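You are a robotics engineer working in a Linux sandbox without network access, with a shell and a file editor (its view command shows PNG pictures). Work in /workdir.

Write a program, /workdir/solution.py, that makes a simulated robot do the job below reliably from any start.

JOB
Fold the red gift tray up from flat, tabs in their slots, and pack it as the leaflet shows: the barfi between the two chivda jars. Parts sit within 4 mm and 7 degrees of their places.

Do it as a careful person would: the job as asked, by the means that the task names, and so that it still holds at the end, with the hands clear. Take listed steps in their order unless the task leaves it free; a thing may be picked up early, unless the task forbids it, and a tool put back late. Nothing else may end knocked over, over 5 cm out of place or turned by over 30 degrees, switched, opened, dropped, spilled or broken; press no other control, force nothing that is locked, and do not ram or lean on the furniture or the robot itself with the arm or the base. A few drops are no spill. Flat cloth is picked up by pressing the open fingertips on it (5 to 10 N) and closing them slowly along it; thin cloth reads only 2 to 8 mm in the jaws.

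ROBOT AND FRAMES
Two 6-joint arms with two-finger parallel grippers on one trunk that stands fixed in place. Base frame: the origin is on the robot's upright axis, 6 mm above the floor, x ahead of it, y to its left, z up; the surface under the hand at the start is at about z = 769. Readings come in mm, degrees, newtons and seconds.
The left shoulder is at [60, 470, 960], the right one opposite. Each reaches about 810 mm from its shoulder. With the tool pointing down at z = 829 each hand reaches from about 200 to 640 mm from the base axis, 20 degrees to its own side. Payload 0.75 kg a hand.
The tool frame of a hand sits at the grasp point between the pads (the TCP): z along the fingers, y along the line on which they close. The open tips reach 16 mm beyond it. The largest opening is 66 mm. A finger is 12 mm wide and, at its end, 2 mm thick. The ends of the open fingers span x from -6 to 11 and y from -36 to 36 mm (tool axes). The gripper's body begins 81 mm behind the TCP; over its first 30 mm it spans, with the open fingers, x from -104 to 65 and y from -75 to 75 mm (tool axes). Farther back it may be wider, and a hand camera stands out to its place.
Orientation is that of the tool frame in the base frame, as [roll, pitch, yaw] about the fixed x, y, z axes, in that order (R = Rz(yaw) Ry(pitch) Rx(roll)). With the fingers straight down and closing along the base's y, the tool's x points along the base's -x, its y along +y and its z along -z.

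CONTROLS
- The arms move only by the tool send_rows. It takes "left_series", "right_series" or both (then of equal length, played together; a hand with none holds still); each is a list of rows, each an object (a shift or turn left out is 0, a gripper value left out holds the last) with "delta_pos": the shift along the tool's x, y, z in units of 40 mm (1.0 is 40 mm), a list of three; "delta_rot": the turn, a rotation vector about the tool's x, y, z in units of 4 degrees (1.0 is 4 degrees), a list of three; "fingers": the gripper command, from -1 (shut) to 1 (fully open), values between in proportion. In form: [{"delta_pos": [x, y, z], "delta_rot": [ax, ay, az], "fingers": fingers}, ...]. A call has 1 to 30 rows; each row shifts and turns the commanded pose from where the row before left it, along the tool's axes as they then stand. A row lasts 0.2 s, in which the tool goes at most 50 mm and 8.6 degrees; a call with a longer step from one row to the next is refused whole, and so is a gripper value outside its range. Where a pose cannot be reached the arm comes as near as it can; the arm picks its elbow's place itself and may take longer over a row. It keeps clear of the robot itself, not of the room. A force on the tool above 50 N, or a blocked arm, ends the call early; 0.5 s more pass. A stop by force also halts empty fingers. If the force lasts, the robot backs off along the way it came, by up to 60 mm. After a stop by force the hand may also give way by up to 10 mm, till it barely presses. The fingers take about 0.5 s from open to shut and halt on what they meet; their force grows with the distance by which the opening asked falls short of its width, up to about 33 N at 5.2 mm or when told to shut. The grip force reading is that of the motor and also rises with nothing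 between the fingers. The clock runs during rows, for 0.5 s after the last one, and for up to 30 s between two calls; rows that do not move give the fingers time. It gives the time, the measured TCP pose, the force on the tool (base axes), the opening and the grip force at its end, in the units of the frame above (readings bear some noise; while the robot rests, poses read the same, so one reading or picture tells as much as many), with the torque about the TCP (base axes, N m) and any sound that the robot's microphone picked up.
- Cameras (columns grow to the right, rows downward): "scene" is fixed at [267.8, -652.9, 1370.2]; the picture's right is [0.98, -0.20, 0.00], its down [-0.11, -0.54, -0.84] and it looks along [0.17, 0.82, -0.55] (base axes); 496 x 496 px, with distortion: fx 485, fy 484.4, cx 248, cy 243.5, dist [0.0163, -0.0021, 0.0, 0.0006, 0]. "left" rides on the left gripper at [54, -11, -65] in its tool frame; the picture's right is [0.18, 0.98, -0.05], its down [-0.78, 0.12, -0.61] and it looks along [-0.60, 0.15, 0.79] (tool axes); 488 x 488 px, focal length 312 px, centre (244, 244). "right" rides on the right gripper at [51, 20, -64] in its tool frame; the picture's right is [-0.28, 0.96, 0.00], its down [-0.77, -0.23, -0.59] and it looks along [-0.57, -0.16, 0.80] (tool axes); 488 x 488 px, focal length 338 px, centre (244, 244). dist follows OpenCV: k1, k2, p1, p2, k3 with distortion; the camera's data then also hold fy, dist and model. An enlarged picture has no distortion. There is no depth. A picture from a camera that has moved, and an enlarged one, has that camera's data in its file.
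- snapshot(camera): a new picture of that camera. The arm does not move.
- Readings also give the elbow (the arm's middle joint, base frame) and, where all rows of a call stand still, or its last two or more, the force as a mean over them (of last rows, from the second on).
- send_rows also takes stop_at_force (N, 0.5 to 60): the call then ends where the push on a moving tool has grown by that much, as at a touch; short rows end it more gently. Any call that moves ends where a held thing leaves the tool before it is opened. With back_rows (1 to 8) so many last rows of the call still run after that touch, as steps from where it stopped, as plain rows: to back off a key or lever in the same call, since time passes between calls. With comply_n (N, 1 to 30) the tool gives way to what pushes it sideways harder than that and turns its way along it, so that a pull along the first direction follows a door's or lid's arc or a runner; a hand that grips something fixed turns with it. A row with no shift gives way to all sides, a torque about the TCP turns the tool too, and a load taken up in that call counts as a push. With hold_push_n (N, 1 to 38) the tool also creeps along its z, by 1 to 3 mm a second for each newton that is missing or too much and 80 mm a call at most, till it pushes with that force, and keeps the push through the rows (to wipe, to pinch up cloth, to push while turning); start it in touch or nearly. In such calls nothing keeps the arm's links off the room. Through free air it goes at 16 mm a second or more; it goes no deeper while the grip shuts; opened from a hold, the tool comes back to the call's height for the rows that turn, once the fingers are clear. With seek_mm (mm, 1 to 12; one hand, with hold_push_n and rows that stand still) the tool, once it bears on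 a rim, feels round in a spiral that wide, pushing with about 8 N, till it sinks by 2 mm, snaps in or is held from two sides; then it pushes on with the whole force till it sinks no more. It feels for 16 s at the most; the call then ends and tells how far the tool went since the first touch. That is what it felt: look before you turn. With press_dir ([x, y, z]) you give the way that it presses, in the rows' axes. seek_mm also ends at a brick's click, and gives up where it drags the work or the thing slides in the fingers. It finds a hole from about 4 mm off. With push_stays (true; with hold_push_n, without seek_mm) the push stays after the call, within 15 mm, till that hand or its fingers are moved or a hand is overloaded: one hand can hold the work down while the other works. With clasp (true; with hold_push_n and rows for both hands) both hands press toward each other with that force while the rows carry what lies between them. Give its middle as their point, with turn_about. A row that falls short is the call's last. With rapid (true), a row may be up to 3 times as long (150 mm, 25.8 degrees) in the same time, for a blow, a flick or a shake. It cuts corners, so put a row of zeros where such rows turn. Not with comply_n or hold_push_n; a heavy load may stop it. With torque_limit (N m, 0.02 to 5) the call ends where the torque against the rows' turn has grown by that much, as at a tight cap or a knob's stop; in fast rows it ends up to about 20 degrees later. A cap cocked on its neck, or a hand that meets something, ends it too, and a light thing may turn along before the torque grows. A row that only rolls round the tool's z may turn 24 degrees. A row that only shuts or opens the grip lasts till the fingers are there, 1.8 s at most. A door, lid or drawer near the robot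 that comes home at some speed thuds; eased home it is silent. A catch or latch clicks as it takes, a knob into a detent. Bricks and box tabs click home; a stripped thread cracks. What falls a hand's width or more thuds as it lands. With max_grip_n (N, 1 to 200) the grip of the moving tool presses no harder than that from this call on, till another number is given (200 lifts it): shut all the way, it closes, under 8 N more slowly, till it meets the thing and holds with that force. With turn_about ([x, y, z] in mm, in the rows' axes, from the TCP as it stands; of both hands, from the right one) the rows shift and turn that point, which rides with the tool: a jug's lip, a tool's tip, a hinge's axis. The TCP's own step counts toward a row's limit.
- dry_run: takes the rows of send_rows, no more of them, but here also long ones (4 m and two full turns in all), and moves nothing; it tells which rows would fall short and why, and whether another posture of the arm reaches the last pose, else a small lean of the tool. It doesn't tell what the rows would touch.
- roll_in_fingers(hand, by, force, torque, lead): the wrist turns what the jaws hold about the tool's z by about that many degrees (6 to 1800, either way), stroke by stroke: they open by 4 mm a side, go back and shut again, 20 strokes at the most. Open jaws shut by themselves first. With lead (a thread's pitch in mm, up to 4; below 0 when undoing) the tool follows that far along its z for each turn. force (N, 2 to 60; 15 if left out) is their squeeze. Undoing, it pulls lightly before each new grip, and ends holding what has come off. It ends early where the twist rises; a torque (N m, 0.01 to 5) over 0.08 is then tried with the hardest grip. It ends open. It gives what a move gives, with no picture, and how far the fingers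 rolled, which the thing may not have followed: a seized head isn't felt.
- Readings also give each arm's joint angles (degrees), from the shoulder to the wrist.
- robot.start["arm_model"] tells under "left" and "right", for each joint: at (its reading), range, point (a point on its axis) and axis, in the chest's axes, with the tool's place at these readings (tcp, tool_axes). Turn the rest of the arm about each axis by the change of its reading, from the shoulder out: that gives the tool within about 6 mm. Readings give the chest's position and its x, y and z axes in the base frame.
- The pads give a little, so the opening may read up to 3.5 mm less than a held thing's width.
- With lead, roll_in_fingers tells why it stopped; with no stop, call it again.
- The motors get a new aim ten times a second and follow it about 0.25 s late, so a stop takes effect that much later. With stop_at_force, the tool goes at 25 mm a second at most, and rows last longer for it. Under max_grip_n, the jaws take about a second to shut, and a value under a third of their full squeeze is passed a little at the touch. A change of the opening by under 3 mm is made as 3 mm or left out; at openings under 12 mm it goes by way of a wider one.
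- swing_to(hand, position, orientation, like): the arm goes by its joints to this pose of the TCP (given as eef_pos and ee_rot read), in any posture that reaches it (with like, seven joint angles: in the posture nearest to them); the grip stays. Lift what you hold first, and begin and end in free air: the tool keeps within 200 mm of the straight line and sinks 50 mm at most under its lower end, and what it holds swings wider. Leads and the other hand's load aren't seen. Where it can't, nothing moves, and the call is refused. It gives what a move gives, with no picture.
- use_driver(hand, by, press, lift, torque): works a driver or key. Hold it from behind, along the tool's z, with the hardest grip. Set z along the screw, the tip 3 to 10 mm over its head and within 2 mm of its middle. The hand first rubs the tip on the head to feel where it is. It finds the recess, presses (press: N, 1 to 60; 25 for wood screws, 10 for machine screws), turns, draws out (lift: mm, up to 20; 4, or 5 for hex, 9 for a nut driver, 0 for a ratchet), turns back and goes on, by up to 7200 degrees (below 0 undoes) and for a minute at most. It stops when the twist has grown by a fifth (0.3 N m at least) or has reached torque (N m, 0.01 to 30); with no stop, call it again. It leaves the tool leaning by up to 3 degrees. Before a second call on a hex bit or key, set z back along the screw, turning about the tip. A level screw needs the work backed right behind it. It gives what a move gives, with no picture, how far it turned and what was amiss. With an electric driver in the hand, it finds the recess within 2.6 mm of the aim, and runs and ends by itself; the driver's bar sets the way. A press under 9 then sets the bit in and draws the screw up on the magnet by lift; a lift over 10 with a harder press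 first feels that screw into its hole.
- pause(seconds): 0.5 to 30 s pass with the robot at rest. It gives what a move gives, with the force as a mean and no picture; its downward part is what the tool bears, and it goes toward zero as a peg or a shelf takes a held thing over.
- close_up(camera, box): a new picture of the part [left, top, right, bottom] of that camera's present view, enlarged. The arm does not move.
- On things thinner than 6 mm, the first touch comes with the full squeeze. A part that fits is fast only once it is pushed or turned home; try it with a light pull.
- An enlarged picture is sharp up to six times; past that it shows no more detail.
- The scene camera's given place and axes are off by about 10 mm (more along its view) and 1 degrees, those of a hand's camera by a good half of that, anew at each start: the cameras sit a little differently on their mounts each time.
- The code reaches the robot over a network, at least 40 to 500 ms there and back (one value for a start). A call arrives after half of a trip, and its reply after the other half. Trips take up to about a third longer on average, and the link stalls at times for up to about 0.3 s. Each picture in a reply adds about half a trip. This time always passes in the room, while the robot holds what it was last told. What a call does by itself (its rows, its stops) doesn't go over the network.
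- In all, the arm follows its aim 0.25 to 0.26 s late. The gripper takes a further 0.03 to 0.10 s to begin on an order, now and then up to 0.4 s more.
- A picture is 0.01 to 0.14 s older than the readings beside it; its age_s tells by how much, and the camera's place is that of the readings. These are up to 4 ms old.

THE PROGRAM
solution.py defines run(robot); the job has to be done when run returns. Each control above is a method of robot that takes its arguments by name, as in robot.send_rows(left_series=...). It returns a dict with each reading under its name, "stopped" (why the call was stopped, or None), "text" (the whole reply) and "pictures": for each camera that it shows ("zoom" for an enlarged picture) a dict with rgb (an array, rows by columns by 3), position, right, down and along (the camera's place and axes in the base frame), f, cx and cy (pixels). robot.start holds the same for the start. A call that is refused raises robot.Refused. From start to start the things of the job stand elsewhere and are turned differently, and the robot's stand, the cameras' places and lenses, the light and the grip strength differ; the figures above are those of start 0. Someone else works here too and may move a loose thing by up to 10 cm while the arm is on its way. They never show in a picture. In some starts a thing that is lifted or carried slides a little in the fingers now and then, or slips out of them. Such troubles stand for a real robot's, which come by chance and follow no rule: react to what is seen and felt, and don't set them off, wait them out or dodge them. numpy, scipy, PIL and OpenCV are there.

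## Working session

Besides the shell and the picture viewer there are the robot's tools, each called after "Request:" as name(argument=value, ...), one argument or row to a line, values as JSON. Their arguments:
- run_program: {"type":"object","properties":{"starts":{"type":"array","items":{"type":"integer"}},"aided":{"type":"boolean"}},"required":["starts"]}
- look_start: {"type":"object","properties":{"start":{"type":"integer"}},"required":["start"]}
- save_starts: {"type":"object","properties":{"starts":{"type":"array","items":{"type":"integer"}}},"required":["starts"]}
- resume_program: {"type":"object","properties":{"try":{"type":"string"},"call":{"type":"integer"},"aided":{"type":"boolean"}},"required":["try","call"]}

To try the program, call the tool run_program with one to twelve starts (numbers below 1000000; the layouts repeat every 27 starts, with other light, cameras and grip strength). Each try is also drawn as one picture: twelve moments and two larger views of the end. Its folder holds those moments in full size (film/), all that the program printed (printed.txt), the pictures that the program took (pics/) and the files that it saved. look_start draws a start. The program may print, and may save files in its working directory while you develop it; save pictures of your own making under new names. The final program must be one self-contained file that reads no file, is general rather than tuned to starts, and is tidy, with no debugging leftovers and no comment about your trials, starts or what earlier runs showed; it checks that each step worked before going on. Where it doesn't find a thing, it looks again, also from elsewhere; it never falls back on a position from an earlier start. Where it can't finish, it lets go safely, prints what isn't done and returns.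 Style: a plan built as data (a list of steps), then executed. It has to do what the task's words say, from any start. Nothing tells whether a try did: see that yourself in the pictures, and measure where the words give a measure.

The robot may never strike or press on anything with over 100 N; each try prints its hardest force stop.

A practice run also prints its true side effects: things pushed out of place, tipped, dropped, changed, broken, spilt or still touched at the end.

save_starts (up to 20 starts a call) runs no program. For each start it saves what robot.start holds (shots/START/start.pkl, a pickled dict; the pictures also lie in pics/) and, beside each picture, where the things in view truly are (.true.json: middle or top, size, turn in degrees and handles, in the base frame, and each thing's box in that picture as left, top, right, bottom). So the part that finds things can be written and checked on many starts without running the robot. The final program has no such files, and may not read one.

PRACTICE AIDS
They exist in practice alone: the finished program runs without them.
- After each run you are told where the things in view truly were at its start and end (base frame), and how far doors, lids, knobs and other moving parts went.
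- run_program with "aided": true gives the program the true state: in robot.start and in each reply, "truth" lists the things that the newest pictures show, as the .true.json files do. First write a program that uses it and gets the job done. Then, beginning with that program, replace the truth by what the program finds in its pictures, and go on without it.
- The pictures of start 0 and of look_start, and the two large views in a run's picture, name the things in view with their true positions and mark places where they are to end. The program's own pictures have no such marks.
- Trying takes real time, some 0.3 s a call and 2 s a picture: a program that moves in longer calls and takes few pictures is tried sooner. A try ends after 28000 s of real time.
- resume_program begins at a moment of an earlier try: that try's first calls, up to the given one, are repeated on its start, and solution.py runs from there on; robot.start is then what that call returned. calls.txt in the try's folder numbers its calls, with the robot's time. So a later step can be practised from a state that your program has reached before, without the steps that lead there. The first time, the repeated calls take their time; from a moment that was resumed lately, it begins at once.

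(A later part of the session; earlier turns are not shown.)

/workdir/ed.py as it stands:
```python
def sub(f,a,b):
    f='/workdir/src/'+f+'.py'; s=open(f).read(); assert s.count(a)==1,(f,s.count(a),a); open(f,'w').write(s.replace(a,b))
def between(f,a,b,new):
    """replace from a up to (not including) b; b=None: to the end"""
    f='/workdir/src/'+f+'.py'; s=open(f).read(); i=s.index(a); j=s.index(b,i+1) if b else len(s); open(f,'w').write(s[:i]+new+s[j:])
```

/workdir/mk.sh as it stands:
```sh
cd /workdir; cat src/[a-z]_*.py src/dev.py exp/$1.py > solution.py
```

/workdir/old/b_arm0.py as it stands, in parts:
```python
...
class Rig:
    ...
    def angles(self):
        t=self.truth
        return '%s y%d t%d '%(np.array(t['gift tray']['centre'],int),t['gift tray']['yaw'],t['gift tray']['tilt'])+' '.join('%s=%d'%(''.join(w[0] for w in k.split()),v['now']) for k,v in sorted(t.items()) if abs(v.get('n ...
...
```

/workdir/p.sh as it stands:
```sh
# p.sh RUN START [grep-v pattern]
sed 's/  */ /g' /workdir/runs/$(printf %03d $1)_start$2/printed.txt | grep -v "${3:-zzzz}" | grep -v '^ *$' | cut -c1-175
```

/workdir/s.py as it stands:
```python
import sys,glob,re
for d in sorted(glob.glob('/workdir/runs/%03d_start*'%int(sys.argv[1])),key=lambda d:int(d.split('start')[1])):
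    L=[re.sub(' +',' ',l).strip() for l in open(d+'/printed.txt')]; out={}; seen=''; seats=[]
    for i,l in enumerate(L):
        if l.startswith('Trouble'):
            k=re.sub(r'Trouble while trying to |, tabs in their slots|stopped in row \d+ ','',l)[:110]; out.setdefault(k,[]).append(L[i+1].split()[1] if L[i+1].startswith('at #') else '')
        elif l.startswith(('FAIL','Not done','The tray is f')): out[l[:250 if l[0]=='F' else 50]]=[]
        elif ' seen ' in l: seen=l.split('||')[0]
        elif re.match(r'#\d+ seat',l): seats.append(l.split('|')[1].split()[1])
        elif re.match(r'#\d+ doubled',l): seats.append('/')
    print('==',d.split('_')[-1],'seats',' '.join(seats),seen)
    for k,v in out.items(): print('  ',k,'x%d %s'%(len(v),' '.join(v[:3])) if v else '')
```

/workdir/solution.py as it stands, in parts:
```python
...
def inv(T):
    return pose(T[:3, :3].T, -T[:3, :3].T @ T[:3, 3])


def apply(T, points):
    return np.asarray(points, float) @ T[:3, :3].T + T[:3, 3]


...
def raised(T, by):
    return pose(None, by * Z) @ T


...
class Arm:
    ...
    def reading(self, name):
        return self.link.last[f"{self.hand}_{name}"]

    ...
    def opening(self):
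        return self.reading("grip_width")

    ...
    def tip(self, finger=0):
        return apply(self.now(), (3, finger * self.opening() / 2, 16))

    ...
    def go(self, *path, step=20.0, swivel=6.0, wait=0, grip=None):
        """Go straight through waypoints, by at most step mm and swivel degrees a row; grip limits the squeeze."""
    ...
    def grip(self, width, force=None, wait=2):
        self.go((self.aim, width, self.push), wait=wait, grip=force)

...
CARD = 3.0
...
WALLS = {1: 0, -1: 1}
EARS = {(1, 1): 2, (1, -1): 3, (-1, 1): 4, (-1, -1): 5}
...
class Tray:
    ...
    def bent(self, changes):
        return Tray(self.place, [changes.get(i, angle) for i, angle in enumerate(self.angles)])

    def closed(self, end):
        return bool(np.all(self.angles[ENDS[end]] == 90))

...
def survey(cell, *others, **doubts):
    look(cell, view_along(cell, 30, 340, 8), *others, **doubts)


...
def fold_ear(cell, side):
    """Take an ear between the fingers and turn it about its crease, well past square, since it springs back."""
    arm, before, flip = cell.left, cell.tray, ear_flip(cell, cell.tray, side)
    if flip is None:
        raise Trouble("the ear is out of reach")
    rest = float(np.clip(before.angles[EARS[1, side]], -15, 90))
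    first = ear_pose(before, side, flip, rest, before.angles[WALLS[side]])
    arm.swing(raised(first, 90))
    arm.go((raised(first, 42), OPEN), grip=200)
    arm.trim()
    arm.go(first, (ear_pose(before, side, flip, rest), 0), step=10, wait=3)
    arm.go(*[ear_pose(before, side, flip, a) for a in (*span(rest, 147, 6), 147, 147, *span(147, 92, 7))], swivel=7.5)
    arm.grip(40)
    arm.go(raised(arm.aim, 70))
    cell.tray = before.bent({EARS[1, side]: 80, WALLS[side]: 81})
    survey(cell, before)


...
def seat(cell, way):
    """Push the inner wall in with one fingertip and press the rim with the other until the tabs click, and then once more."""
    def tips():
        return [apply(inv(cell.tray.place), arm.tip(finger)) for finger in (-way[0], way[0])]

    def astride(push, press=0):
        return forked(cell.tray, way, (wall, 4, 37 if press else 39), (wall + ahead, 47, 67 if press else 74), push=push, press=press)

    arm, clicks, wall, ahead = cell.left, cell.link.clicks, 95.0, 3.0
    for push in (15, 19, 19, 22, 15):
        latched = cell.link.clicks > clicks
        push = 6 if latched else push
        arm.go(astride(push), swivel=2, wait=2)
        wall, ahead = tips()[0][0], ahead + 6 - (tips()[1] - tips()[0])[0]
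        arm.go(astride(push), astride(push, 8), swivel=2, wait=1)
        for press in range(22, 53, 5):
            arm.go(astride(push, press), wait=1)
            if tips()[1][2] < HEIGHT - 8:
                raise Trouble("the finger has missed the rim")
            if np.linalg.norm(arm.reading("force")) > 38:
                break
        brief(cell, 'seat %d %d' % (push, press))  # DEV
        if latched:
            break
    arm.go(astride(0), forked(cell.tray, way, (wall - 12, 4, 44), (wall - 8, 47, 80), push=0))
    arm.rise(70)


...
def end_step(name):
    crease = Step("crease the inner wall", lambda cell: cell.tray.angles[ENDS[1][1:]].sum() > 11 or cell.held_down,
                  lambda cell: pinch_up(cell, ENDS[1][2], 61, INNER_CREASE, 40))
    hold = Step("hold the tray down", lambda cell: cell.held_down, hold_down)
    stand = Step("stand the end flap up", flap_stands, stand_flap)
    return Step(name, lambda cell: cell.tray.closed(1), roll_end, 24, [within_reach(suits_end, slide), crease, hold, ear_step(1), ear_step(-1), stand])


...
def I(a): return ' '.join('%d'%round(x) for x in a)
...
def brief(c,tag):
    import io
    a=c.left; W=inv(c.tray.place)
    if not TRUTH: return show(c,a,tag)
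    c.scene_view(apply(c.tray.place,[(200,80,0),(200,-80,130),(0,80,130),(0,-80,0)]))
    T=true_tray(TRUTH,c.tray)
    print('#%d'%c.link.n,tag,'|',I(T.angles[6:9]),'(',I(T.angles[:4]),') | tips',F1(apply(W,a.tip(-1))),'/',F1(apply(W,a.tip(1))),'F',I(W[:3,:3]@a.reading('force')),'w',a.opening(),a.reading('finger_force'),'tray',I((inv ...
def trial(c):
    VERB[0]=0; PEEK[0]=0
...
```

View /workdir/pics/m1.png

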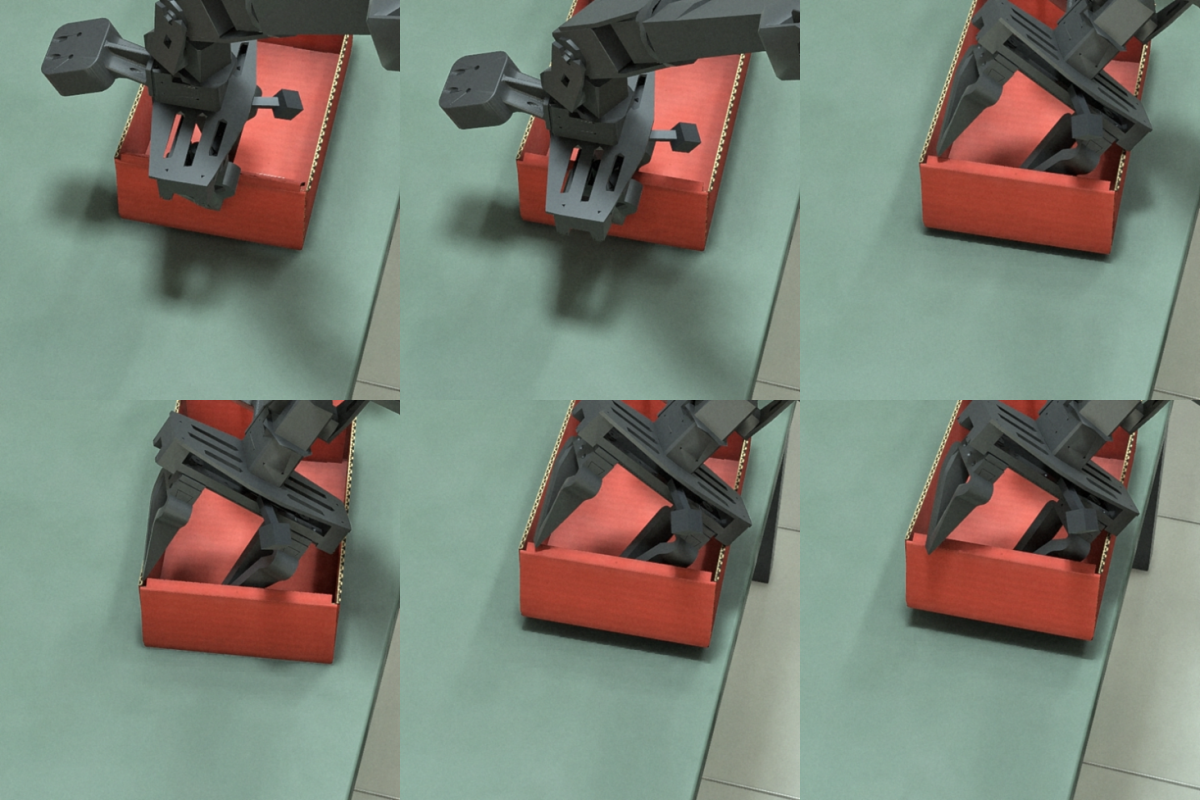

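```bash
cd /workdir && cat > /tmp/e.py <<'E'
import sys; sys.path.insert(0,'/workdir')
from ed import *
sub('g_end','''    arm.grip(40)
    arm.go(raised(arm.aim, 70))
    cell.tray = before.bent({EARS[1, side]: 80, WALLS[side]: 81})
    survey(cell, before)
''','''    doubts = [] if arm.opening() > CARD / 3 else [before]
    print('   ear w', arm.opening(), arm.reading("finger_force"))  # DEV
    arm.grip(40)
    arm.go(raised(arm.aim, 70))
    cell.tray = before.bent({EARS[1, side]: 80, WALLS[side]: max(81, before.angles[WALLS[side]])})
    survey(cell, *doubts)
''')
sub('g_end','''(wall + ahead, 47, 67 if press else 74)''','''(wall + ahead, aside, 67 if press else 74)''')
sub('g_end','''    for push in (15, 19, 19, 22, 15):
''','''    aside = 41 if cell.tray.closed(-1) else 47  # held by a closed end, the tray swings its corner toward the finger
    for push in (15, 19, 19, 22, 15):
''')
sub('g_end','(wall - 8, 47, 80)','(wall - 8, aside, 80)')
sub('k_plan','roll_end, 24,','roll_end, 40,')
sub('dev',"""'tray',I((inv(c.tray.place)@c.W@T.place)[:3,3]))
""","""'tray',I((inv(c.tray.place)@c.W@T.place)[:3,3]),'rel',I(apply(inv(c.W@T.place),a.tip(-1))[:2]),'/',I(apply(inv(c.W@T.place),a.tip(1))[:2]))
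""")
E
python3 /tmp/e.py; sed -i 's/cut -c1-175/cut -c1-200/' p.sh; sh mk.sh e8; grep -n "'rel'" solution.py | wc -l
```

```text
1
```

Request:
run_program(
  starts=[59,66,68,70],
  aided=true,
)

```text
start 59: the program ran to its end; ended at 1169 s after 550 calls; force stops 0; side effects: none; picture: runs/102_start59/film.png
truly, at the start (base frame, mm): gift tray middle [470.0, 201.0, 740.0], turned -126.0 degrees; barfi pack middle [539.0, -169.0, 765.0], turned -174.0 degrees; chivda jar middle [369.0, -225.0, 775.0], turned -156.0 degrees; chivda jar middle [463.0, -217.0, 775.0], turned -34.0 degrees; snack board middle [468.0, -204.0, 744.0], turned -86.0 degrees; gift tray right front ear middle [310.0, 149.0, 740.0], turned to 0.0 degrees (shut 90.0, open 0.0); gift tray right inner wall middle [348.0, 31.0, 740.0], turned to 0.0 degrees (shut 90.0, open 0.0); gift tray right wall top middle [368.0, 59.0, 740.0], turned to 0.0 degrees (shut 90.0, open 0.0); gift tray right outer wall middle [388.0, 88.0, 740.0], turned to 0.0 degrees (shut 90.0, open 0.0); gift tray right back ear middle [471.0, 33.0, 740.0], turned to 0.0 degrees (shut 90.0, open 0.0); kitchen roll middle [672.0, -399.0, 854.0], turned -83.0 degrees; gift tray front wall middle [388.0, 260.0, 740.0], turned to 0.0 degrees (shut 90.0, open 0.0); gift tray back wall middle [552.0, 143.0, 740.0], turned to 0.0 degrees (shut 90.0, open 0.0)
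truly, at the end (base frame, mm): gift tray middle [368.0, 222.0, 740.0], turned 63.0 degrees; barfi pack middle [367.0, 222.0, 758.0], turned -27.0 degrees; chivda jar middle [341.0, 168.0, 767.0], turned -108.0 degrees; chivda jar middle [397.0, 276.0, 767.0], turned 14.0 degrees; gift tray back wall middle [307.0, 254.0, 772.0], turned to 90.7 degrees (shut 90.0, open 0.0); gift tray right wall top middle [416.0, 316.0, 803.0], turned to 93.7 degrees (shut 90.0, open 0.0); snack board middle [468.0, -205.0, 744.0], turned -86.0 degrees; gift tray right inner wall middle [414.0, 312.0, 772.0], turned to 85.7 degrees (shut 90.0, open 0.0); gift tray right outer wall middle [418.0, 319.0, 772.0], turned to 89.6 degrees (shut 90.0, open 0.0); gift tray left wall top middle [319.0, 129.0, 803.0], turned to 94.4 degrees (shut 90.0, open 0.0); gift tray left inner wall middle [321.0, 132.0, 772.0], turned to 84.9 degrees (shut 90.0, open 0.0); gift tray left outer wall middle [318.0, 126.0, 772.0], turned to 89.6 degrees (shut 90.0, open 0.0); kitchen roll middle [672.0, -399.0, 854.0], turned -83.0 degrees; gift tray left front ear middle [353.0, 111.0, 771.0], turned to 89.6 degrees (shut 90.0, open 0.0)
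truly, parts that move: gift tray right front ear turns from 90 (shut) to 0 (open) degrees: 0 at the start, -20.3 to 134 on the way, 89.6 at the end; gift tray right inner wall turns from 90 (shut) to 0 (open) degrees: 0 at the start, 0 to 137 on the way, 85.7 at the end; gift tray right wall top turns from 90 (shut) to 0 (open) degrees: 0 at the start, -0.6 to 95.1 on the way, 93.7 at the end; gift tray right outer wall turns from 90 (shut) to 0 (open) degrees: 0 at the start, -0.2 to 90.5 on the way, 89.6 at the end; gift tray right back ear turns from 90 (shut) to 0 (open) degrees: 0 at the start, -11.5 to 125.8 on the way, 89.6 at the end; gift tray front wall turns from 90 (shut) to 0 (open) degrees: 0 at the start, 0 to 144.1 on the way, 89.3 at the end; gift tray back wall turns from 90 (shut) to 0 (open) degrees: 0 at the start, 0 to 142.5 on the way, 90.7 at the end; gift tray left front ear turns from 90 (shut) to 0 (open) degrees: 0 at the start, -20.3 to 132.9 on the way, 89.6 at the end

start 66: the program ran to its end; ended at 1147 s after 642 calls; force stops 0; side effects: none; picture: runs/102_start66/film.png
truly, at the start (base frame, mm): gift tray middle [523.0, 208.0, 794.0], turned -72.0 degrees; barfi pack middle [663.0, -115.0, 818.0], turned -134.0 degrees; chivda jar middle [460.0, -116.0, 828.0], turned 102.0 degrees; chivda jar middle [566.0, -144.0, 828.0], turned -145.0 degrees; gift tray front wall middle [428.0, 176.0, 794.0], turned to 0.0 degrees (shut 90.0, open 0.0); gift tray left front ear middle [386.0, 305.0, 794.0], turned to 0.0 degrees (shut 90.0, open 0.0); gift tray right front ear middle [472.0, 47.0, 794.0], turned to 0.0 degrees (shut 90.0, open 0.0); gift tray left outer wall middle [479.0, 340.0, 794.0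], turned to 0.0 degrees (shut 90.0, open 0.0); gift tray left wall top middle [468.0, 373.0, 794.0], turned to 0.0 degrees (shut 90.0, open 0.0); gift tray right outer wall middle [568.0, 75.0, 794.0], turned to 0.0 degrees (shut 90.0, open 0.0); gift tray left inner wall middle [457.0, 406.0, 794.0], turned to 0.0 degrees (shut 90.0, open 0.0); snack board middle [558.0, -133.0, 797.0], turned -89.0 degrees; gift tray right wall top middle [579.0, 42.0, 794.0], turned to 0.0 degrees (shut 90.0, open 0.0); gift tray back wall middle [619.0, 239.0, 794.0], turned to 0.0 degrees (shut 90.0, open 0.0); gift tray left back ear middle [574.0, 368.0, 794.0], turned to 0.0 degrees (shut 90.0, open 0.0); gift tray right inner wall middle [590.0, 9.0, 794.0], turned to 0.0 degrees (shut 90.0, open 0.0)
truly, at the end (base frame, mm): gift tray middle [440.0, 384.0, 794.0], turned 42.0 degrees; barfi pack middle [440.0, 382.0, 811.0], turned -47.0 degrees; chivda jar middle [484.0, 423.0, 821.0], turned 96.0 degrees; chivda jar middle [393.0, 340.0, 821.0], turned -134.0 degrees; gift tray left wall top middle [362.0, 313.0, 856.0], turned to 93.1 degrees (shut 90.0, open 0.0); gift tray left outer wall middle [359.0, 311.0, 825.0], turned to 89.6 degrees (shut 90.0, open 0.0); gift tray left inner wall middle [365.0, 316.0, 825.0], turned to 86.2 degrees (shut 90.0, open 0.0); gift tray left front ear middle [388.0, 284.0, 825.0], turned to 89.6 degrees (shut 90.0, open 0.0); gift tray back wall middle [394.0, 434.0, 825.0], turned to 91.2 degrees (shut 90.0, open 0.0)
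truly, parts that move: gift tray front wall turns from 90 (shut) to 0 (open) degrees: 0 at the start, 0 to 144.7 on the way, 88 at the end; gift tray left front ear turns from 90 (shut) to 0 (open) degrees: 0 at the start, -21.4 to 133.7 on the way, 89.6 at the end; gift tray right front ear turns from 90 (shut) to 0 (open) degrees: 0 at the start, -21.4 to 133.5 on the way, 85.8 at the end; gift tray left outer wall turns from 90 (shut) to 0 (open) degrees: 0 at the start, -0.1 to 95 on the way, 89.6 at the end; gift tray left wall top turns from 90 (shut) to 0 (open) degrees: 0 at the start, -1.2 to 95.1 on the way, 93.1 at the end; gift tray right outer wall turns from 90 (shut) to 0 (open) degrees: 0 at the start, -0.1 to 90.4 on the way, 51.4 at the end; gift tray left inner wall turns from 90 (shut) to 0 (open) degrees: 0 at the start, 0 to 122.6 on the way, 86.2 at the end; gift tray right wall top turns from 90 (shut) to 0 (open) degrees: 0 at the start, -0.9 to 56.1 on the way, 30.9 at the end

start 68: the program ran to its end; ended at 1014 s after 536 calls; force stops 0; side effects: none; picture: runs/102_start68/film.png
truly, at the start (base frame, mm): gift tray middle [508.0, 221.0, 774.0], turned -77.0 degrees; barfi pack middle [641.0, -188.0, 799.0], turned 82.0 degrees; chivda jar middle [456.0, -132.0, 809.0], turned 121.0 degrees; chivda jar middle [553.0, -167.0, 809.0], turned -53.0 degrees; gift tray front wall middle [410.0, 198.0, 774.0], turned to 0.0 degrees (shut 90.0, open 0.0); gift tray right front ear middle [442.0, 65.0, 774.0], turned to 0.0 degrees (shut 90.0, open 0.0); gift tray right outer wall middle [540.0, 84.0, 774.0], turned to 0.0 degrees (shut 90.0, open 0.0); gift tray left front ear middle [380.0, 330.0, 774.0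], turned to 0.0 degrees (shut 90.0, open 0.0); gift tray right wall top middle [548.0, 50.0, 774.0], turned to 0.0 degrees (shut 90.0, open 0.0); gift tray right inner wall middle [556.0, 17.0, 774.0], turned to 0.0 degrees (shut 90.0, open 0.0); gift tray left outer wall middle [475.0, 357.0, 774.0], turned to 0.0 degrees (shut 90.0, open 0.0); gift tray back wall middle [606.0, 244.0, 774.0], turned to 0.0 degrees (shut 90.0, open 0.0); gift tray right back ear middle [635.0, 111.0, 774.0], turned to 0.0 degrees (shut 90.0, open 0.0); gift tray left wall top middle [467.0, 391.0, 774.0], turned to 0.0 degrees (shut 90.0, open 0.0); snack board middle [547.0, -138.0, 778.0], turned -109.0 degrees; kitchen roll middle [593.0, -403.0, 888.0], turned 167.0 degrees
truly, at the end (base frame, mm): gift tray middle [422.0, 183.0, 774.0], turned 128.0 degrees; barfi pack middle [422.0, 183.0, 792.0], turned 39.0 degrees; chivda jar middle [385.0, 231.0, 801.0], turned 110.0 degrees; chivda jar middle [461.0, 135.0, 801.0], turned -63.0 degrees; gift tray right wall top middle [356.0, 266.0, 837.0], turned to 93.7 degrees (shut 90.0, open 0.0); gift tray right outer wall middle [354.0, 268.0, 806.0], turned to 89.6 degrees (shut 90.0, open 0.0); gift tray right inner wall middle [359.0, 263.0, 806.0], turned to 85.6 degrees (shut 90.0, open 0.0); gift tray front wall middle [476.0, 227.0, 806.0], turned to 89.2 degrees (shut 90.0, open 0.0); gift tray back wall middle [368.0, 140.0, 806.0], turned to 89.5 degrees (shut 90.0, open 0.0); gift tray left wall top middle [487.0, 101.0, 837.0], turned to 94.8 degrees (shut 90.0, open 0.0); gift tray left inner wall middle [485.0, 104.0, 806.0], turned to 85.0 degrees (shut 90.0, open 0.0); gift tray left outer wall middle [489.0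, 98.0, 806.0], turned to 89.6 degrees (shut 90.0, open 0.0); gift tray left back ear middle [457.0, 77.0, 805.0], turned to 89.6 degrees (shut 90.0, open 0.0)
truly, parts that move: gift tray front wall turns from 90 (shut) to 0 (open) degrees: 0 at the start, 0 to 143.7 on the way, 89.2 at the end; gift tray right front ear turns from 90 (shut) to 0 (open) degrees: 0 at the start, -19.1 to 134.3 on the way, 89.6 at the end; gift tray right outer wall turns from 90 (shut) to 0 (open) degrees: 0 at the start, -0.1 to 90.5 on the way, 89.6 at the end; gift tray left front ear turns from 90 (shut) to 0 (open) degrees: 0 at the start, -19.1 to 133 on the way, 89.6 at the end; gift tray right wall top turns from 90 (shut) to 0 (open) degrees: 0 at the start, -0.4 to 95.1 on the way, 93.7 at the end; gift tray right inner wall turns from 90 (shut) to 0 (open) degrees: 0 at the start, 0 to 137.5 on the way, 85.6 at the end; gift tray left outer wall turns from 90 (shut) to 0 (open) degrees: 0 at the start, -0.1 to 91.1 on the way, 89.6 at the end; gift tray back wall turns from 90 (shut) to 0 (open) degrees: 0 at the start, 0 to 144 on the way, 89.5 at the end

start 70: the program ran to its end; ended at 1262 s after 739 calls; force stops 1, the hardest at 53 N; side effects: none; picture: runs/102_start70/film.png
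truly, at the start (base frame, mm): gift tray middle [325.0, 264.0, 731.0], turned -87.0 degrees; barfi pack middle [534.0, -114.0, 755.0], turned -124.0 degrees; chivda jar middle [362.0, -111.0, 765.0], turned 133.0 degrees; chivda jar middle [442.0, -100.0, 765.0], turned 131.0 degrees; gift tray right outer wall middle [333.0, 125.0, 731.0], turned to 0.0 degrees (shut 90.0, open 0.0); gift tray back wall middle [425.0, 270.0, 731.0], turned to 0.0 degrees (shut 90.0, open 0.0); gift tray right back ear middle [432.0, 134.0, 731.0], turned to 0.0 degrees (shut 90.0, open 0.0); gift tray right wall top middle [335.0, 90.0, 731.0], turned to 0.0 degrees (shut 90.0, open 0.0); gift tray front wall middle [224.0, 258.0, 731.0], turned to 0.0 degrees (shut 90.0, open 0.0); gift tray right front ear middle [234.0, 123.0, 731.0], turned to 0.0 degrees (shut 90.0, open 0.0); gift tray right inner wall middle [337.0, 55.0, 731.0], turned to 0.0 degrees (shut 90.0, open 0.0); snack board middle [443.0, -111.0, 735.0], turned -85.0 degrees; gift tray left outer wall middle [317.0, 404.0, 731.0], turned to 0.0 degrees (shut 90.0, open 0.0); gift tray left back ear middle [416.0, 406.0, 731.0], turned to 0.0 degrees (shut 90.0, open 0.0); gift tray left front ear middle [218.0, 394.0, 731.0], turned to 0.0 degrees (shut 90.0, open 0.0); gift tray left wall top middle [315.0, 439.0, 731.0], turned to 0.0 degrees (shut 90.0, open 0.0)
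truly, at the end (base frame, mm): gift tray middle [347.0, 251.0, 731.0], turned 69.0 degrees; barfi pack middle [347.0, 251.0, 749.0], turned 159.0 degrees; chivda jar middle [324.0, 194.0, 758.0], turned 147.0 degrees; chivda jar middle [368.0, 307.0, 758.0], turned 138.0 degrees; gift tray left wall top middle [309.0, 153.0, 794.0], turned to 94.8 degrees (shut 90.0, open 0.0); gift tray left outer wall middle [307.0, 150.0, 763.0], turned to 89.6 degrees (shut 90.0, open 0.0); gift tray left inner wall middle [310.0, 156.0, 763.0], turned to 84.6 degrees (shut 90.0, open 0.0); gift tray back wall middle [282.0, 276.0, 763.0], turned to 89.1 degrees (shut 90.0, open 0.0); gift tray right wall top middle [385.0, 349.0, 794.0], turned to 85.1 degrees (shut 90.0, open 0.0); gift tray front wall middle [412.0, 225.0, 763.0], turned to 89.1 degrees (shut 90.0, open 0.0); gift tray right back ear middle [349.0, 363.0, 762.0], turned to 89.6 degrees (shut 90.0, open 0.0); gift tray right inner wall middle [384.0, 345.0, 764.0], turned to 94.2 degrees (shut 90.0, open 0.0); gift tray right outer wall middle [386.0, 352.0, 763.0], turned to 89.6 degrees (shut 90.0, open 0.0); snack board middle [443.0, -111.0, 735.0], turned -85.0 degrees
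truly, parts that move: gift tray right outer wall turns from 90 (shut) to 0 (open) degrees: 0 at the start, -0.1 to 90.5 on the way, 89.6 at the end; gift tray back wall turns from 90 (shut) to 0 (open) degrees: 0 at the start, 0 to 144.7 on the way, 89.1 at the end; gift tray right back ear turns from 90 (shut) to 0 (open) degrees: 0 at the start, -17.6 to 140.1 on the way, 89.6 at the end; gift tray right wall top turns from 90 (shut) to 0 (open) degrees: 0 at the start, -0.4 to 85.7 on the way, 85.1 at the end; gift tray front wall turns from 90 (shut) to 0 (open) degrees: 0 at the start, 0 to 143.8 on the way, 89.1 at the end; gift tray right front ear turns from 90 (shut) to 0 (open) degrees: 0 at the start, -19.5 to 133.8 on the way, 89.6 at the end; gift tray right inner wall turns from 90 (shut) to 0 (open) degrees: 0 at the start, -0.1 to 138 on the way, 94.2 at the end; gift tray left outer wall turns from 90 (shut) to 0 (open) degrees: 0 at the start, -0.1 to 96.2 on the way, 89.6 at the end
```

```bash
cd /workdir && python3 s.py 102; for r in runs/102_*; do echo $r; sed 's/  */ /g' $r/printed.txt | grep 'climbed\|seat \|ear w' | cut -c1-170; done
```

```text
== start59 seats / 95 95 / 95 95 #549 t1164 seen b in -1.3 0.9 y90.5 (e -0.8 -0.0) | j in 61.5 -0.5 (e 0.2 0.8) | j in -60.8 -0.1 (e -0.5 0.3) 
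   The tray is folded and packed. 
== start66 seats / 70 91 95 / / #640 t1140 seen b in 1.0 0.4 y90.4 (e 2.4 1.9) | j in 61.3 0.0 (e 2.5 0.5) | j in -62.1 0.4 (e 2.2 1.7) 
   close the other end: the finger has missed the rim. x2 #386 #489
   close the other end: the tray has been moved. x1 #401
   The tray is folded and packed. 
== start68 seats / 70 80 95 / 95 95 #534 t1006 seen b in -0.6 0.1 y90.4 (e -0.6 0.1) | j in 59.9 0.1 (e -0.7 0.5) | j in -62.9 -0.1 (e -1.0 1.1) 
   The tray is folded and packed. 
== start70 seats / 90 95 / 63 67 74 77 86 #736 t1256 seen b in -0.2 -1.3 y90.6 (e -0.2 -1.3) | j in -60.7 0.6 (e 0.8 -0.4) | j in 60.3 -0.0 (e 0.5 -0.5) 
   close one end: the left hand was stopped: (left hand): the force on the tool passed its limit at 53 N (the rea x1 #291
   The tray is folded and packed. 
runs/102_start59
 ear w 2.0 21.8
 ear w 2.0 21.0
#246 climbed | 90 59 120 ( 83 83 90 90 ) | tips 95.6 -1.6 38.4 / 101.8 -45.6 79.5 F -12 -5 -7 w 60.5 1.6 tray 1 -1 0 rel 95 0 / 101 -44
#256 seat 15 52 | 90 95 85 ( 86 86 90 90 ) | tips 93.9 3.0 32.5 / 101.2 -44.6 64.8 F -12 0 38 w 58.0 12.5 tray 0 0 0 rel 93 3 / 101 -44
#266 seat 6 52 | 90 95 85 ( 87 87 90 90 ) | tips 92.9 3.3 31.9 / 101.6 -44.9 64.8 F -4 4 42 w 59.0 13.9 tray 0 0 0 rel 92 4 / 102 -44
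 ear w 2.0 20.5
 ear w 2.0 21.7
#367 climbed | 90 58 121 ( 88 88 90 90 ) | tips 94.8 -13.1 44.9 / 102.6 -56.1 89.0 F -13 -11 -3 w 62.1 0.5 tray 1 -1 5 rel 94 -10 / 103 -52
#377 seat 15 52 | 90 95 85 ( 88 88 90 90 ) | tips 93.7 -1.7 30.9 / 100.1 -43.2 64.6 F -11 -5 34 w 53.9 12.1 tray -1 2 0 rel 94 -5 / 100 -47
#387 seat 6 52 | 90 95 85 ( 91 89 90 90 ) | tips 92.8 -0.7 30.4 / 101.0 -42.6 64.9 F -5 0 41 w 54.9 16.1 tray -1 2 0 rel 94 -2 / 102 -44
runs/102_start66
 ear w 1.9 32.9
 ear w 1.9 32.8
#244 climbed | 90 59 120 ( 83 83 90 90 ) | tips 94.1 -3.1 40.3 / 99.9 -47.7 82.0 F -13 -7 -3 w 61.3 0.6 tray -1 0 0 rel 95 -4 / 100 -48
#252 seat 15 42 | 90 70 109 ( 84 84 90 90 ) | tips 94.0 -0.3 36.2 / 101.4 -46.3 67.6 F -12 0 39 w 56.2 13.0 tray -1 0 0 rel 95 -1 / 102 -47
#260 seat 19 42 | 90 91 89 ( 85 85 90 90 ) | tips 96.9 -0.6 34.3 / 102.9 -46.7 65.3 F -20 -6 33 w 55.9 10.9 tray 2 3 0 rel 95 -6 / 100 -52
#268 seat 6 42 | 90 95 85 ( 87 87 90 90 ) | tips 95.9 1.7 33.3 / 103.6 -44.7 64.5 F -7 -3 39 w 56.4 11.3 tray 2 3 0 rel 94 -4 / 100 -50
 ear w 1.9 32.8
 ear w 1.9 33.0
#383 climbed | 51 26 78 ( 88 88 86 86 ) | tips 120.5 -4.5 40.1 / 127.8 -46.9 81.7 F -3 -8 -5 w 59.9 0.1 tray 61 48 0 rel 79 12 / 116 -9
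 ear w 1.9 32.7
 ear w 1.9 32.8
#483 climbed | 84 38 94 ( 88 88 89 89 ) | tips 116.4 -5.1 40.1 / 123.8 -47.1 81.8 F -2 -7 -3 w 59.7 0.1 tray 55 19 0 rel 66 3 / 90 -33
runs/102_start68
 ear w 1.9 33.1
 ear w 1.9 32.9
#242 climbed | 90 59 120 ( 83 83 90 90 ) | tips 95.4 -3.2 39.8 / 101.9 -47.1 81.2 F -12 -6 -5 w 60.7 1.0 tray -1 0 0 rel 97 -3 / 103 -47
#250 seat 15 42 | 90 70 109 ( 84 84 90 90 ) | tips 94.8 -0.6 37.1 / 101.1 -46.6 68.8 F -15 -1 36 w 56.2 10.6 tray -1 0 0 rel 96 -1 / 102 -47
#257 seat 19 37 | 90 80 100 ( 84 84 90 90 ) | tips 96.4 0.5 37.6 / 101.7 -43.4 67.9 F -19 7 34 w 53.6 6.1 tray 0 0 0 rel 96 1 / 102 -43
#266 seat 6 47 | 90 95 85 ( 87 87 90 90 ) | tips 94.3 -0.1 34.7 / 101.6 -46.1 66.2 F -7 -3 38 w 56.2 11.0 tray 0 0 0 rel 94 0 / 102 -46
 ear w 1.9 33.6
 ear w 1.9 32.7
#363 climbed | 90 58 122 ( 88 88 90 90 ) | tips 95.3 -11.0 41.9 / 102.8 -54.9 84.8 F -16 -5 -4 w 61.8 1.0 tray 1 1 5 rel 95 -14 / 101 -58
#371 seat 15 42 | 90 95 85 ( 88 88 90 90 ) | tips 100.1 -1.0 33.9 / 106.1 -42.1 65.5 F -5 0 42 w 52.2 13.5 tray 3 8 0 rel 96 -16 / 99 -57
#379 seat 6 42 | 90 95 85 ( 89 89 90 90 ) | tips 100.4 -2.7 33.0 / 107.9 -44.0 65.8 F -5 -3 43 w 53.3 15.7 tray 3 9 0 rel 96 -20 / 99 -62
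runs/102_start70
 ear w 1.9 20.9
 ear w 1.9 21.3
#336 climbed | 90 59 120 ( 83 83 90 90 ) | tips 95.5 -2.4 38.8 / 102.0 -46.4 80.2 F -12 -5 -5 w 60.8 0.1 tray 1 0 0 rel 94 -2 / 101 -46
#346 seat 15 52 | 90 90 90 ( 85 85 90 90 ) | tips 93.4 2.7 33.0 / 101.1 -44.7 65.4 F -9 1 37 w 58.0 12.5 tray 1 0 0 rel 92 3 / 100 -45
#354 seat 6 42 | 90 95 85 ( 86 86 90 90 ) | tips 93.3 3.4 32.7 / 100.8 -43.2 64.6 F -6 5 38 w 57.0 9.1 tray 1 0 0 rel 92 3 / 99 -43
 ear w 1.9 20.9
 ear w 1.9 21.0
#514 climbed | 90 58 121 ( 88 88 90 90 ) | tips 92.5 -16.1 43.4 / 100.3 -57.6 86.7 F -12 -10 1 w 60.5 1.2 tray 0 -1 4 rel 92 -13 / 101 -55
#521 seat 15 37 | 90 63 117 ( 87 88 90 90 ) | tips 93.9 -9.9 35.5 / 99.3 -48.0 68.2 F -12 -7 37 w 50.5 6.0 tray -1 3 0 rel 95 -12 / 100 -50
#527 seat 19 32 | 90 67 113 ( 86 88 90 90 ) | tips 94.1 -8.8 35.5 / 99.7 -46.3 67.9 F -19 -4 37 w 49.9 4.6 tray -1 4 0 rel 95 -14 / 100 -52
#534 seat 19 37 | 90 74 107 ( 86 88 90 90 ) | tips 94.3 -7.6 34.4 / 99.7 -46.3 67.4 F -16 -3 36 w 51.1 7.7 tray 0 4 0 rel 95 -13 / 99 -52
#541 seat 22 37 | 90 77 104 ( 85 88 90 90 ) | tips 94.6 -7.4 34.3 / 100.0 -45.6 66.9 F -19 -1 33 w 50.5 4.3 tray 0 4 0 rel 95 -13 / 100 -51
#550 seat 15 47 | 90 86 95 ( 86 88 90 90 ) | tips 94.3 -5.7 32.9 / 100.3 -45.5 66.1 F -11 -2 44 w 52.1 9.6 tray -1 5 0 rel 95 -12 / 100 -52
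```

```bash
cd /workdir && sh p.sh 102 66 'set_down\|settle\|let_go' | sed -n '/turn to the other end/,/put the barfi/p' | cut -c1-185; echo; sh p.sh 102 70 'set_down\|settle\|let_go' | sed -n '/^#514/,/put the barfi/p' | cut -c1-185;  sh p.sh 102 70 'set_down\|settle\|let_go' | grep -B6 -A6 '53 N' | head -30
```

```text
> turn to the other end
> bring the tray within reach
 glance 0.59 0.03 1.4 0.3
#287 t515 look at 435 236 65 | 88 89 -1 -5 90 90 0 0 0 90 90 90 | ex 99 1 || err 0.4 1.2 -0.0 -0.8 | 88 89 -1 -5 90 90 0 0 0 90 94 86
> crease the inner wall
 glance 0.85 0.00 1.4 0.3
 pin -2.0 -2.4 2.7 63.5 0.1 -> -2.3 2.7 60.1 -0.0 8.6
#300 t537 look at 438 233 66 | 88 89 -1 -5 90 90 1 0 0 90 90 90 | ex 99 1 99 1 || err -0.1 1.3 -0.0 -0.5 | 88 89 -1 -5 90 90 0 -1 13 90 94 86
> crease the inner wall
 glance 0.77 0.01 3.7 0.4
 pin -2.0 -1.2 2.7 64.7 0.1 -> -1.2 2.5 56.2 -0.0 9.4
#312 t556 look at 439 231 67 | 88 89 -1 -5 90 90 0 0 18 90 90 90 | ex 99 1 99 1 || err 1.2 1.1 -0.0 -0.5 | 88 89 -1 -5 90 90 0 -1 19 90 94 86
> hold the tray down
 glance 0.99 0.01 0.4 0.0
> fold an ear in
 ear w 1.9 32.8
#332 t590 look at 439 232 67 | 90 89 77 -5 90 90 0 0 18 90 90 90 | ex 99 1 || err 0.5 1.2 -0.0 -0.5 | 90 89 74 -5 90 90 0 -1 19 90 94 86
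> fold an ear in
 ear w 1.9 33.0
#342 t610 look at 439 231 67 | 91 90 77 78 90 90 0 0 18 90 90 90 | ex 97 1 || err 1.3 1.2 -0.0 -0.8 | 90 90 74 74 90 90 0 -1 19 90 94 86
> stand the end flap up
#348 upright 45 | 90 0 36 ( 87 87 90 90 ) | tips 83.5 -1.6 107.4 / 85.0 -1.6 108.5 F 2 1 -5 w 1.9 33.1 tray 1 -1 2 rel 83 0 / 84 0
#356 t642 look at 440 233 66 | 88 88 83 83 90 90 40 3 47 90 90 90 | ex 99 1 99 1 75 3 || err 0.5 1.0 -0.0 -0.4 | 88 88 84 84 90 90 41 0 49 90 94 86
> hold the tray down
 glance 0.99 0.01 0.3 0.0
> close the other end, tabs in their slots
 STOPPED stopped in row 5 (left hand): the held thing left the tool; the commanded pose is now the measured one
 STOPPED stopped in row 3 (left hand): the held thing left the tool; the commanded pose is now the measured one
#375 curled | 90 9 126 ( 88 88 90 90 ) | tips 71.5 -4.0 39.2 / 108.2 -3.6 34.9 F 5 2 5 w 37.0 3.0 tray -2 -2 0 rel 74 -3 / 111 -3
#380 doubled | 90 56 122 ( 88 88 90 90 ) | tips 97.2 -1.0 16.3 / 107.1 -1.1 14.9 F 1 -4 -1 w 10.0 32.9 tray -3 -1 0 rel 100 -1 / 110 -1
#383 climbed | 51 26 78 ( 88 88 86 86 ) | tips 120.5 -4.5 40.1 / 127.8 -46.9 81.7 F -3 -8 -5 w 59.9 0.1 tray 61 48 0 rel 79 12 / 116 -9
Trouble while trying to close the other end, tabs in their slots: the finger has missed the rim.
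 at #386 [('roll_end', 1439), ('seat', 1417)]
#399 t714 look at 387 376 -17 | 88 90 82 82 90 90 32 3 65 90 90 90 | ex 65 3 65 3 66 3 75 3 17 102 65 3 17 121 || err 1.1 -4.1 -0.0 1.9 | 88 88 79 79 90 90 24 29 78 90 94 86
> bring the tray within reach
 glance 0.64 0.23 10.0 2.7
Trouble while trying to close the other end, tabs in their slots: the tray has been moved.
 at #401 [('slide', 1541), ('approach', 1053), ('glance', 1046)]
#406 t728 look at 388 383 -20 | 88 88 80 80 90 90 24 35 72 90 90 90 | ex 94 2 93 2 93 2 93 2 91 2 99 2 50 19 || err -0.2 2.3 -0.0 -0.5 | 88 88 79 79 90 90 24 29 78 90 94 86
> bring the tray within reach
 glance 0.67 0.03 1.6 0.2
#416 t754 look at 423 300 70 | 88 88 80 80 90 90 24 35 72 90 90 90 | ex 99 2 || err 1.1 1.1 -0.0 0.1 | 88 88 79 80 90 90 24 29 77 90 94 86
> hold the tray down
 glance 0.99 0.02 0.1 0.0
> stand the end flap up
 ear w 1.9 32.7
#435 t783 look at 423 300 70 | 90 88 78 75 90 90 14 35 67 90 90 90 | ex 97 2 || err 0.9 -0.2 -0.0 -0.8 | 89 88 77 74 90 90 14 27 75 90 94 86
 ear w 1.9 32.8
#444 t800 look at 425 303 69 | 90 89 77 78 90 90 13 35 69 90 90 90 | ex 98 2 || err 0.7 0.6 -0.0 -0.7 | 89 89 77 77 90 90 13 28 76 90 93 86
#450 upright 45 | 86 18 22 ( 87 87 89 89 ) | tips 84.1 0.4 107.3 / 85.7 0.4 108.4 F 2 0 -6 w 1.9 32.8 tray 0 0 1 rel 84 0 / 85 0
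#458 t831 look at 425 305 69 | 88 87 80 79 90 90 43 4 55 90 90 90 | ex 97 2 83 7 90 3 || err 0.6 0.9 -0.0 -0.1 | 88 88 83 83 90 90 40 22 48 90 93 86
> hold the tray down
 glance 0.97 0.02 0.1 0.0
> close the other end, tabs in their slots
 STOPPED stopped in row 5 (left hand): the held thing left the tool; the commanded pose is now the measured one
#475 curled | 90 39 98 ( 88 88 90 90 ) | tips 68.5 -3.9 36.2 / 106.8 -3.5 31.5 F 6 -5 2 w 38.6 2.7 tray -4 -1 0 rel 72 -3 / 111 -3
#480 doubled | 90 56 122 ( 88 88 90 90 ) | tips 97.7 -1.0 15.4 / 107.9 -1.0 14.0 F 3 -7 -1 w 10.3 30.4 tray -2 0 0 rel 100 -1 / 110 -1
#483 climbed | 84 38 94 ( 88 88 89 89 ) | tips 116.4 -5.1 40.1 / 123.8 -47.1 81.8 F -2 -7 -3 w 59.7 0.1 tray 55 19 0 rel 66 3 / 90 -33
Trouble while trying to close the other end, tabs in their slots: the finger has missed the rim.
 at #489 [('roll_end', 1439), ('seat', 1417)]
#501 t903 look at 450 393 44 | 90 90 90 90 90 90 90 90 90 90 90 90 | ex 98 1 98 1 98 1 98 1 98 1 98 1 98 1 || err 0.4 -1.7 -0.0 0.1 | 91 88 88 86 90 90 51 31 67 90 93 86
> put the barfi in the middle

#514 climbed | 90 58 121 ( 88 88 90 90 ) | tips 92.5 -16.1 43.4 / 100.3 -57.6 86.7 F -12 -10 1 w 60.5 1.2 tray 0 -1 4 rel 92 -13 / 101 -55
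#521 seat 15 37 | 90 63 117 ( 87 88 90 90 ) | tips 93.9 -9.9 35.5 / 99.3 -48.0 68.2 F -12 -7 37 w 50.5 6.0 tray -1 3 0 rel 95 -12 / 100 -50
#527 seat 19 32 | 90 67 113 ( 86 88 90 90 ) | tips 94.1 -8.8 35.5 / 99.7 -46.3 67.9 F -19 -4 37 w 49.9 4.6 tray -1 4 0 rel 95 -14 / 100 -52
#534 seat 19 37 | 90 74 107 ( 86 88 90 90 ) | tips 94.3 -7.6 34.4 / 99.7 -46.3 67.4 F -16 -3 36 w 51.1 7.7 tray 0 4 0 rel 95 -13 / 99 -52
#541 seat 22 37 | 90 77 104 ( 85 88 90 90 ) | tips 94.6 -7.4 34.3 / 100.0 -45.6 66.9 F -19 -1 33 w 50.5 4.3 tray 0 4 0 rel 95 -13 / 100 -51
 HEARD click, click
#550 seat 15 47 | 90 86 95 ( 86 88 90 90 ) | tips 94.3 -5.7 32.9 / 100.3 -45.5 66.1 F -11 -2 44 w 52.1 9.6 tray -1 5 0 rel 95 -12 / 100 -52
#558 t956 look at 350 247 68 | 89 89 90 90 90 90 90 90 90 90 90 90 | ex 99 2 99 2 71 12 || err -0.9 -0.5 -0.0 -0.7 | 88 89 90 90 90 90 90 85 94 90 95 84
> put the barfi in the middle
#272 t459 look at 380 238 72 | 77 78 77 76 -7 -5 -1 0 18 -1 0 2 | ex 98 1 || err -1.0 -0.8 -0.0 -0.2 | 76 78 76 74 -6 -5 0 0 12 0 0 0
> stand the end flap up
#278 upright 45 | 90 0 36 ( 73 73 90 90 ) | tips 81.3 0.7 106.1 / 83.1 0.7 107.4 F 3 1 -5 w 2.2 21.2 tray 0 0 2 rel 81 0 / 83 0
#283 t486 look at 380 237 72 | 73 73 76 75 -7 -5 42 3 46 0 0 2 | ex 98 2 86 2 62 4 || err -0.4 -0.7 -0.0 -0.2 | 73 73 76 74 -6 -5 44 0 46 0 0 0
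> close one end, tabs in their slots
#289 curled | 96 11 78 ( 72 72 108 109 ) | tips 60.4 -0.6 68.7 / 109.5 -0.6 49.8 F 9 5 19 w 52.7 0.3 tray 0 1 0 rel 60 -2 / 109 -2
 STOPPED stopped in row 2 (left hand): the force on the tool passed its limit at 53 N (the readings are from after the stop); the commanded pose is now the measured one
Trouble while trying to close one end, tabs in their slots: the left hand was stopped: stopped in row 2 (left hand): the force on the tool passed its limit at 53 N (the readings are from after the sto
 at #291 [('roll_end', 1433), ('double_over', 1391), ('go', 363)]
#303 t522 look at 387 232 69 | 73 72 76 76 -6 -5 51 3 48 -1 0 4 | ex 91 2 91 2 91 2 77 5 95 2 91 2 56 14 || err -1.4 0.0 -0.0 -0.2 | 73 73 76 75 -5 -5 54 1 54 0 0 0
> hold the tray down
 glance 0.93 0.02 0.0 0.0
> close one end, tabs in their slots
#316 curled | 96 11 78 ( 72 72 108 109 ) | tips 60.1 -1.3 68.9 / 109.7 -1.4 50.2 F 10 4 18 w 53.0 0.2 tray 0 1 0 rel 60 -2 / 110 -2
```

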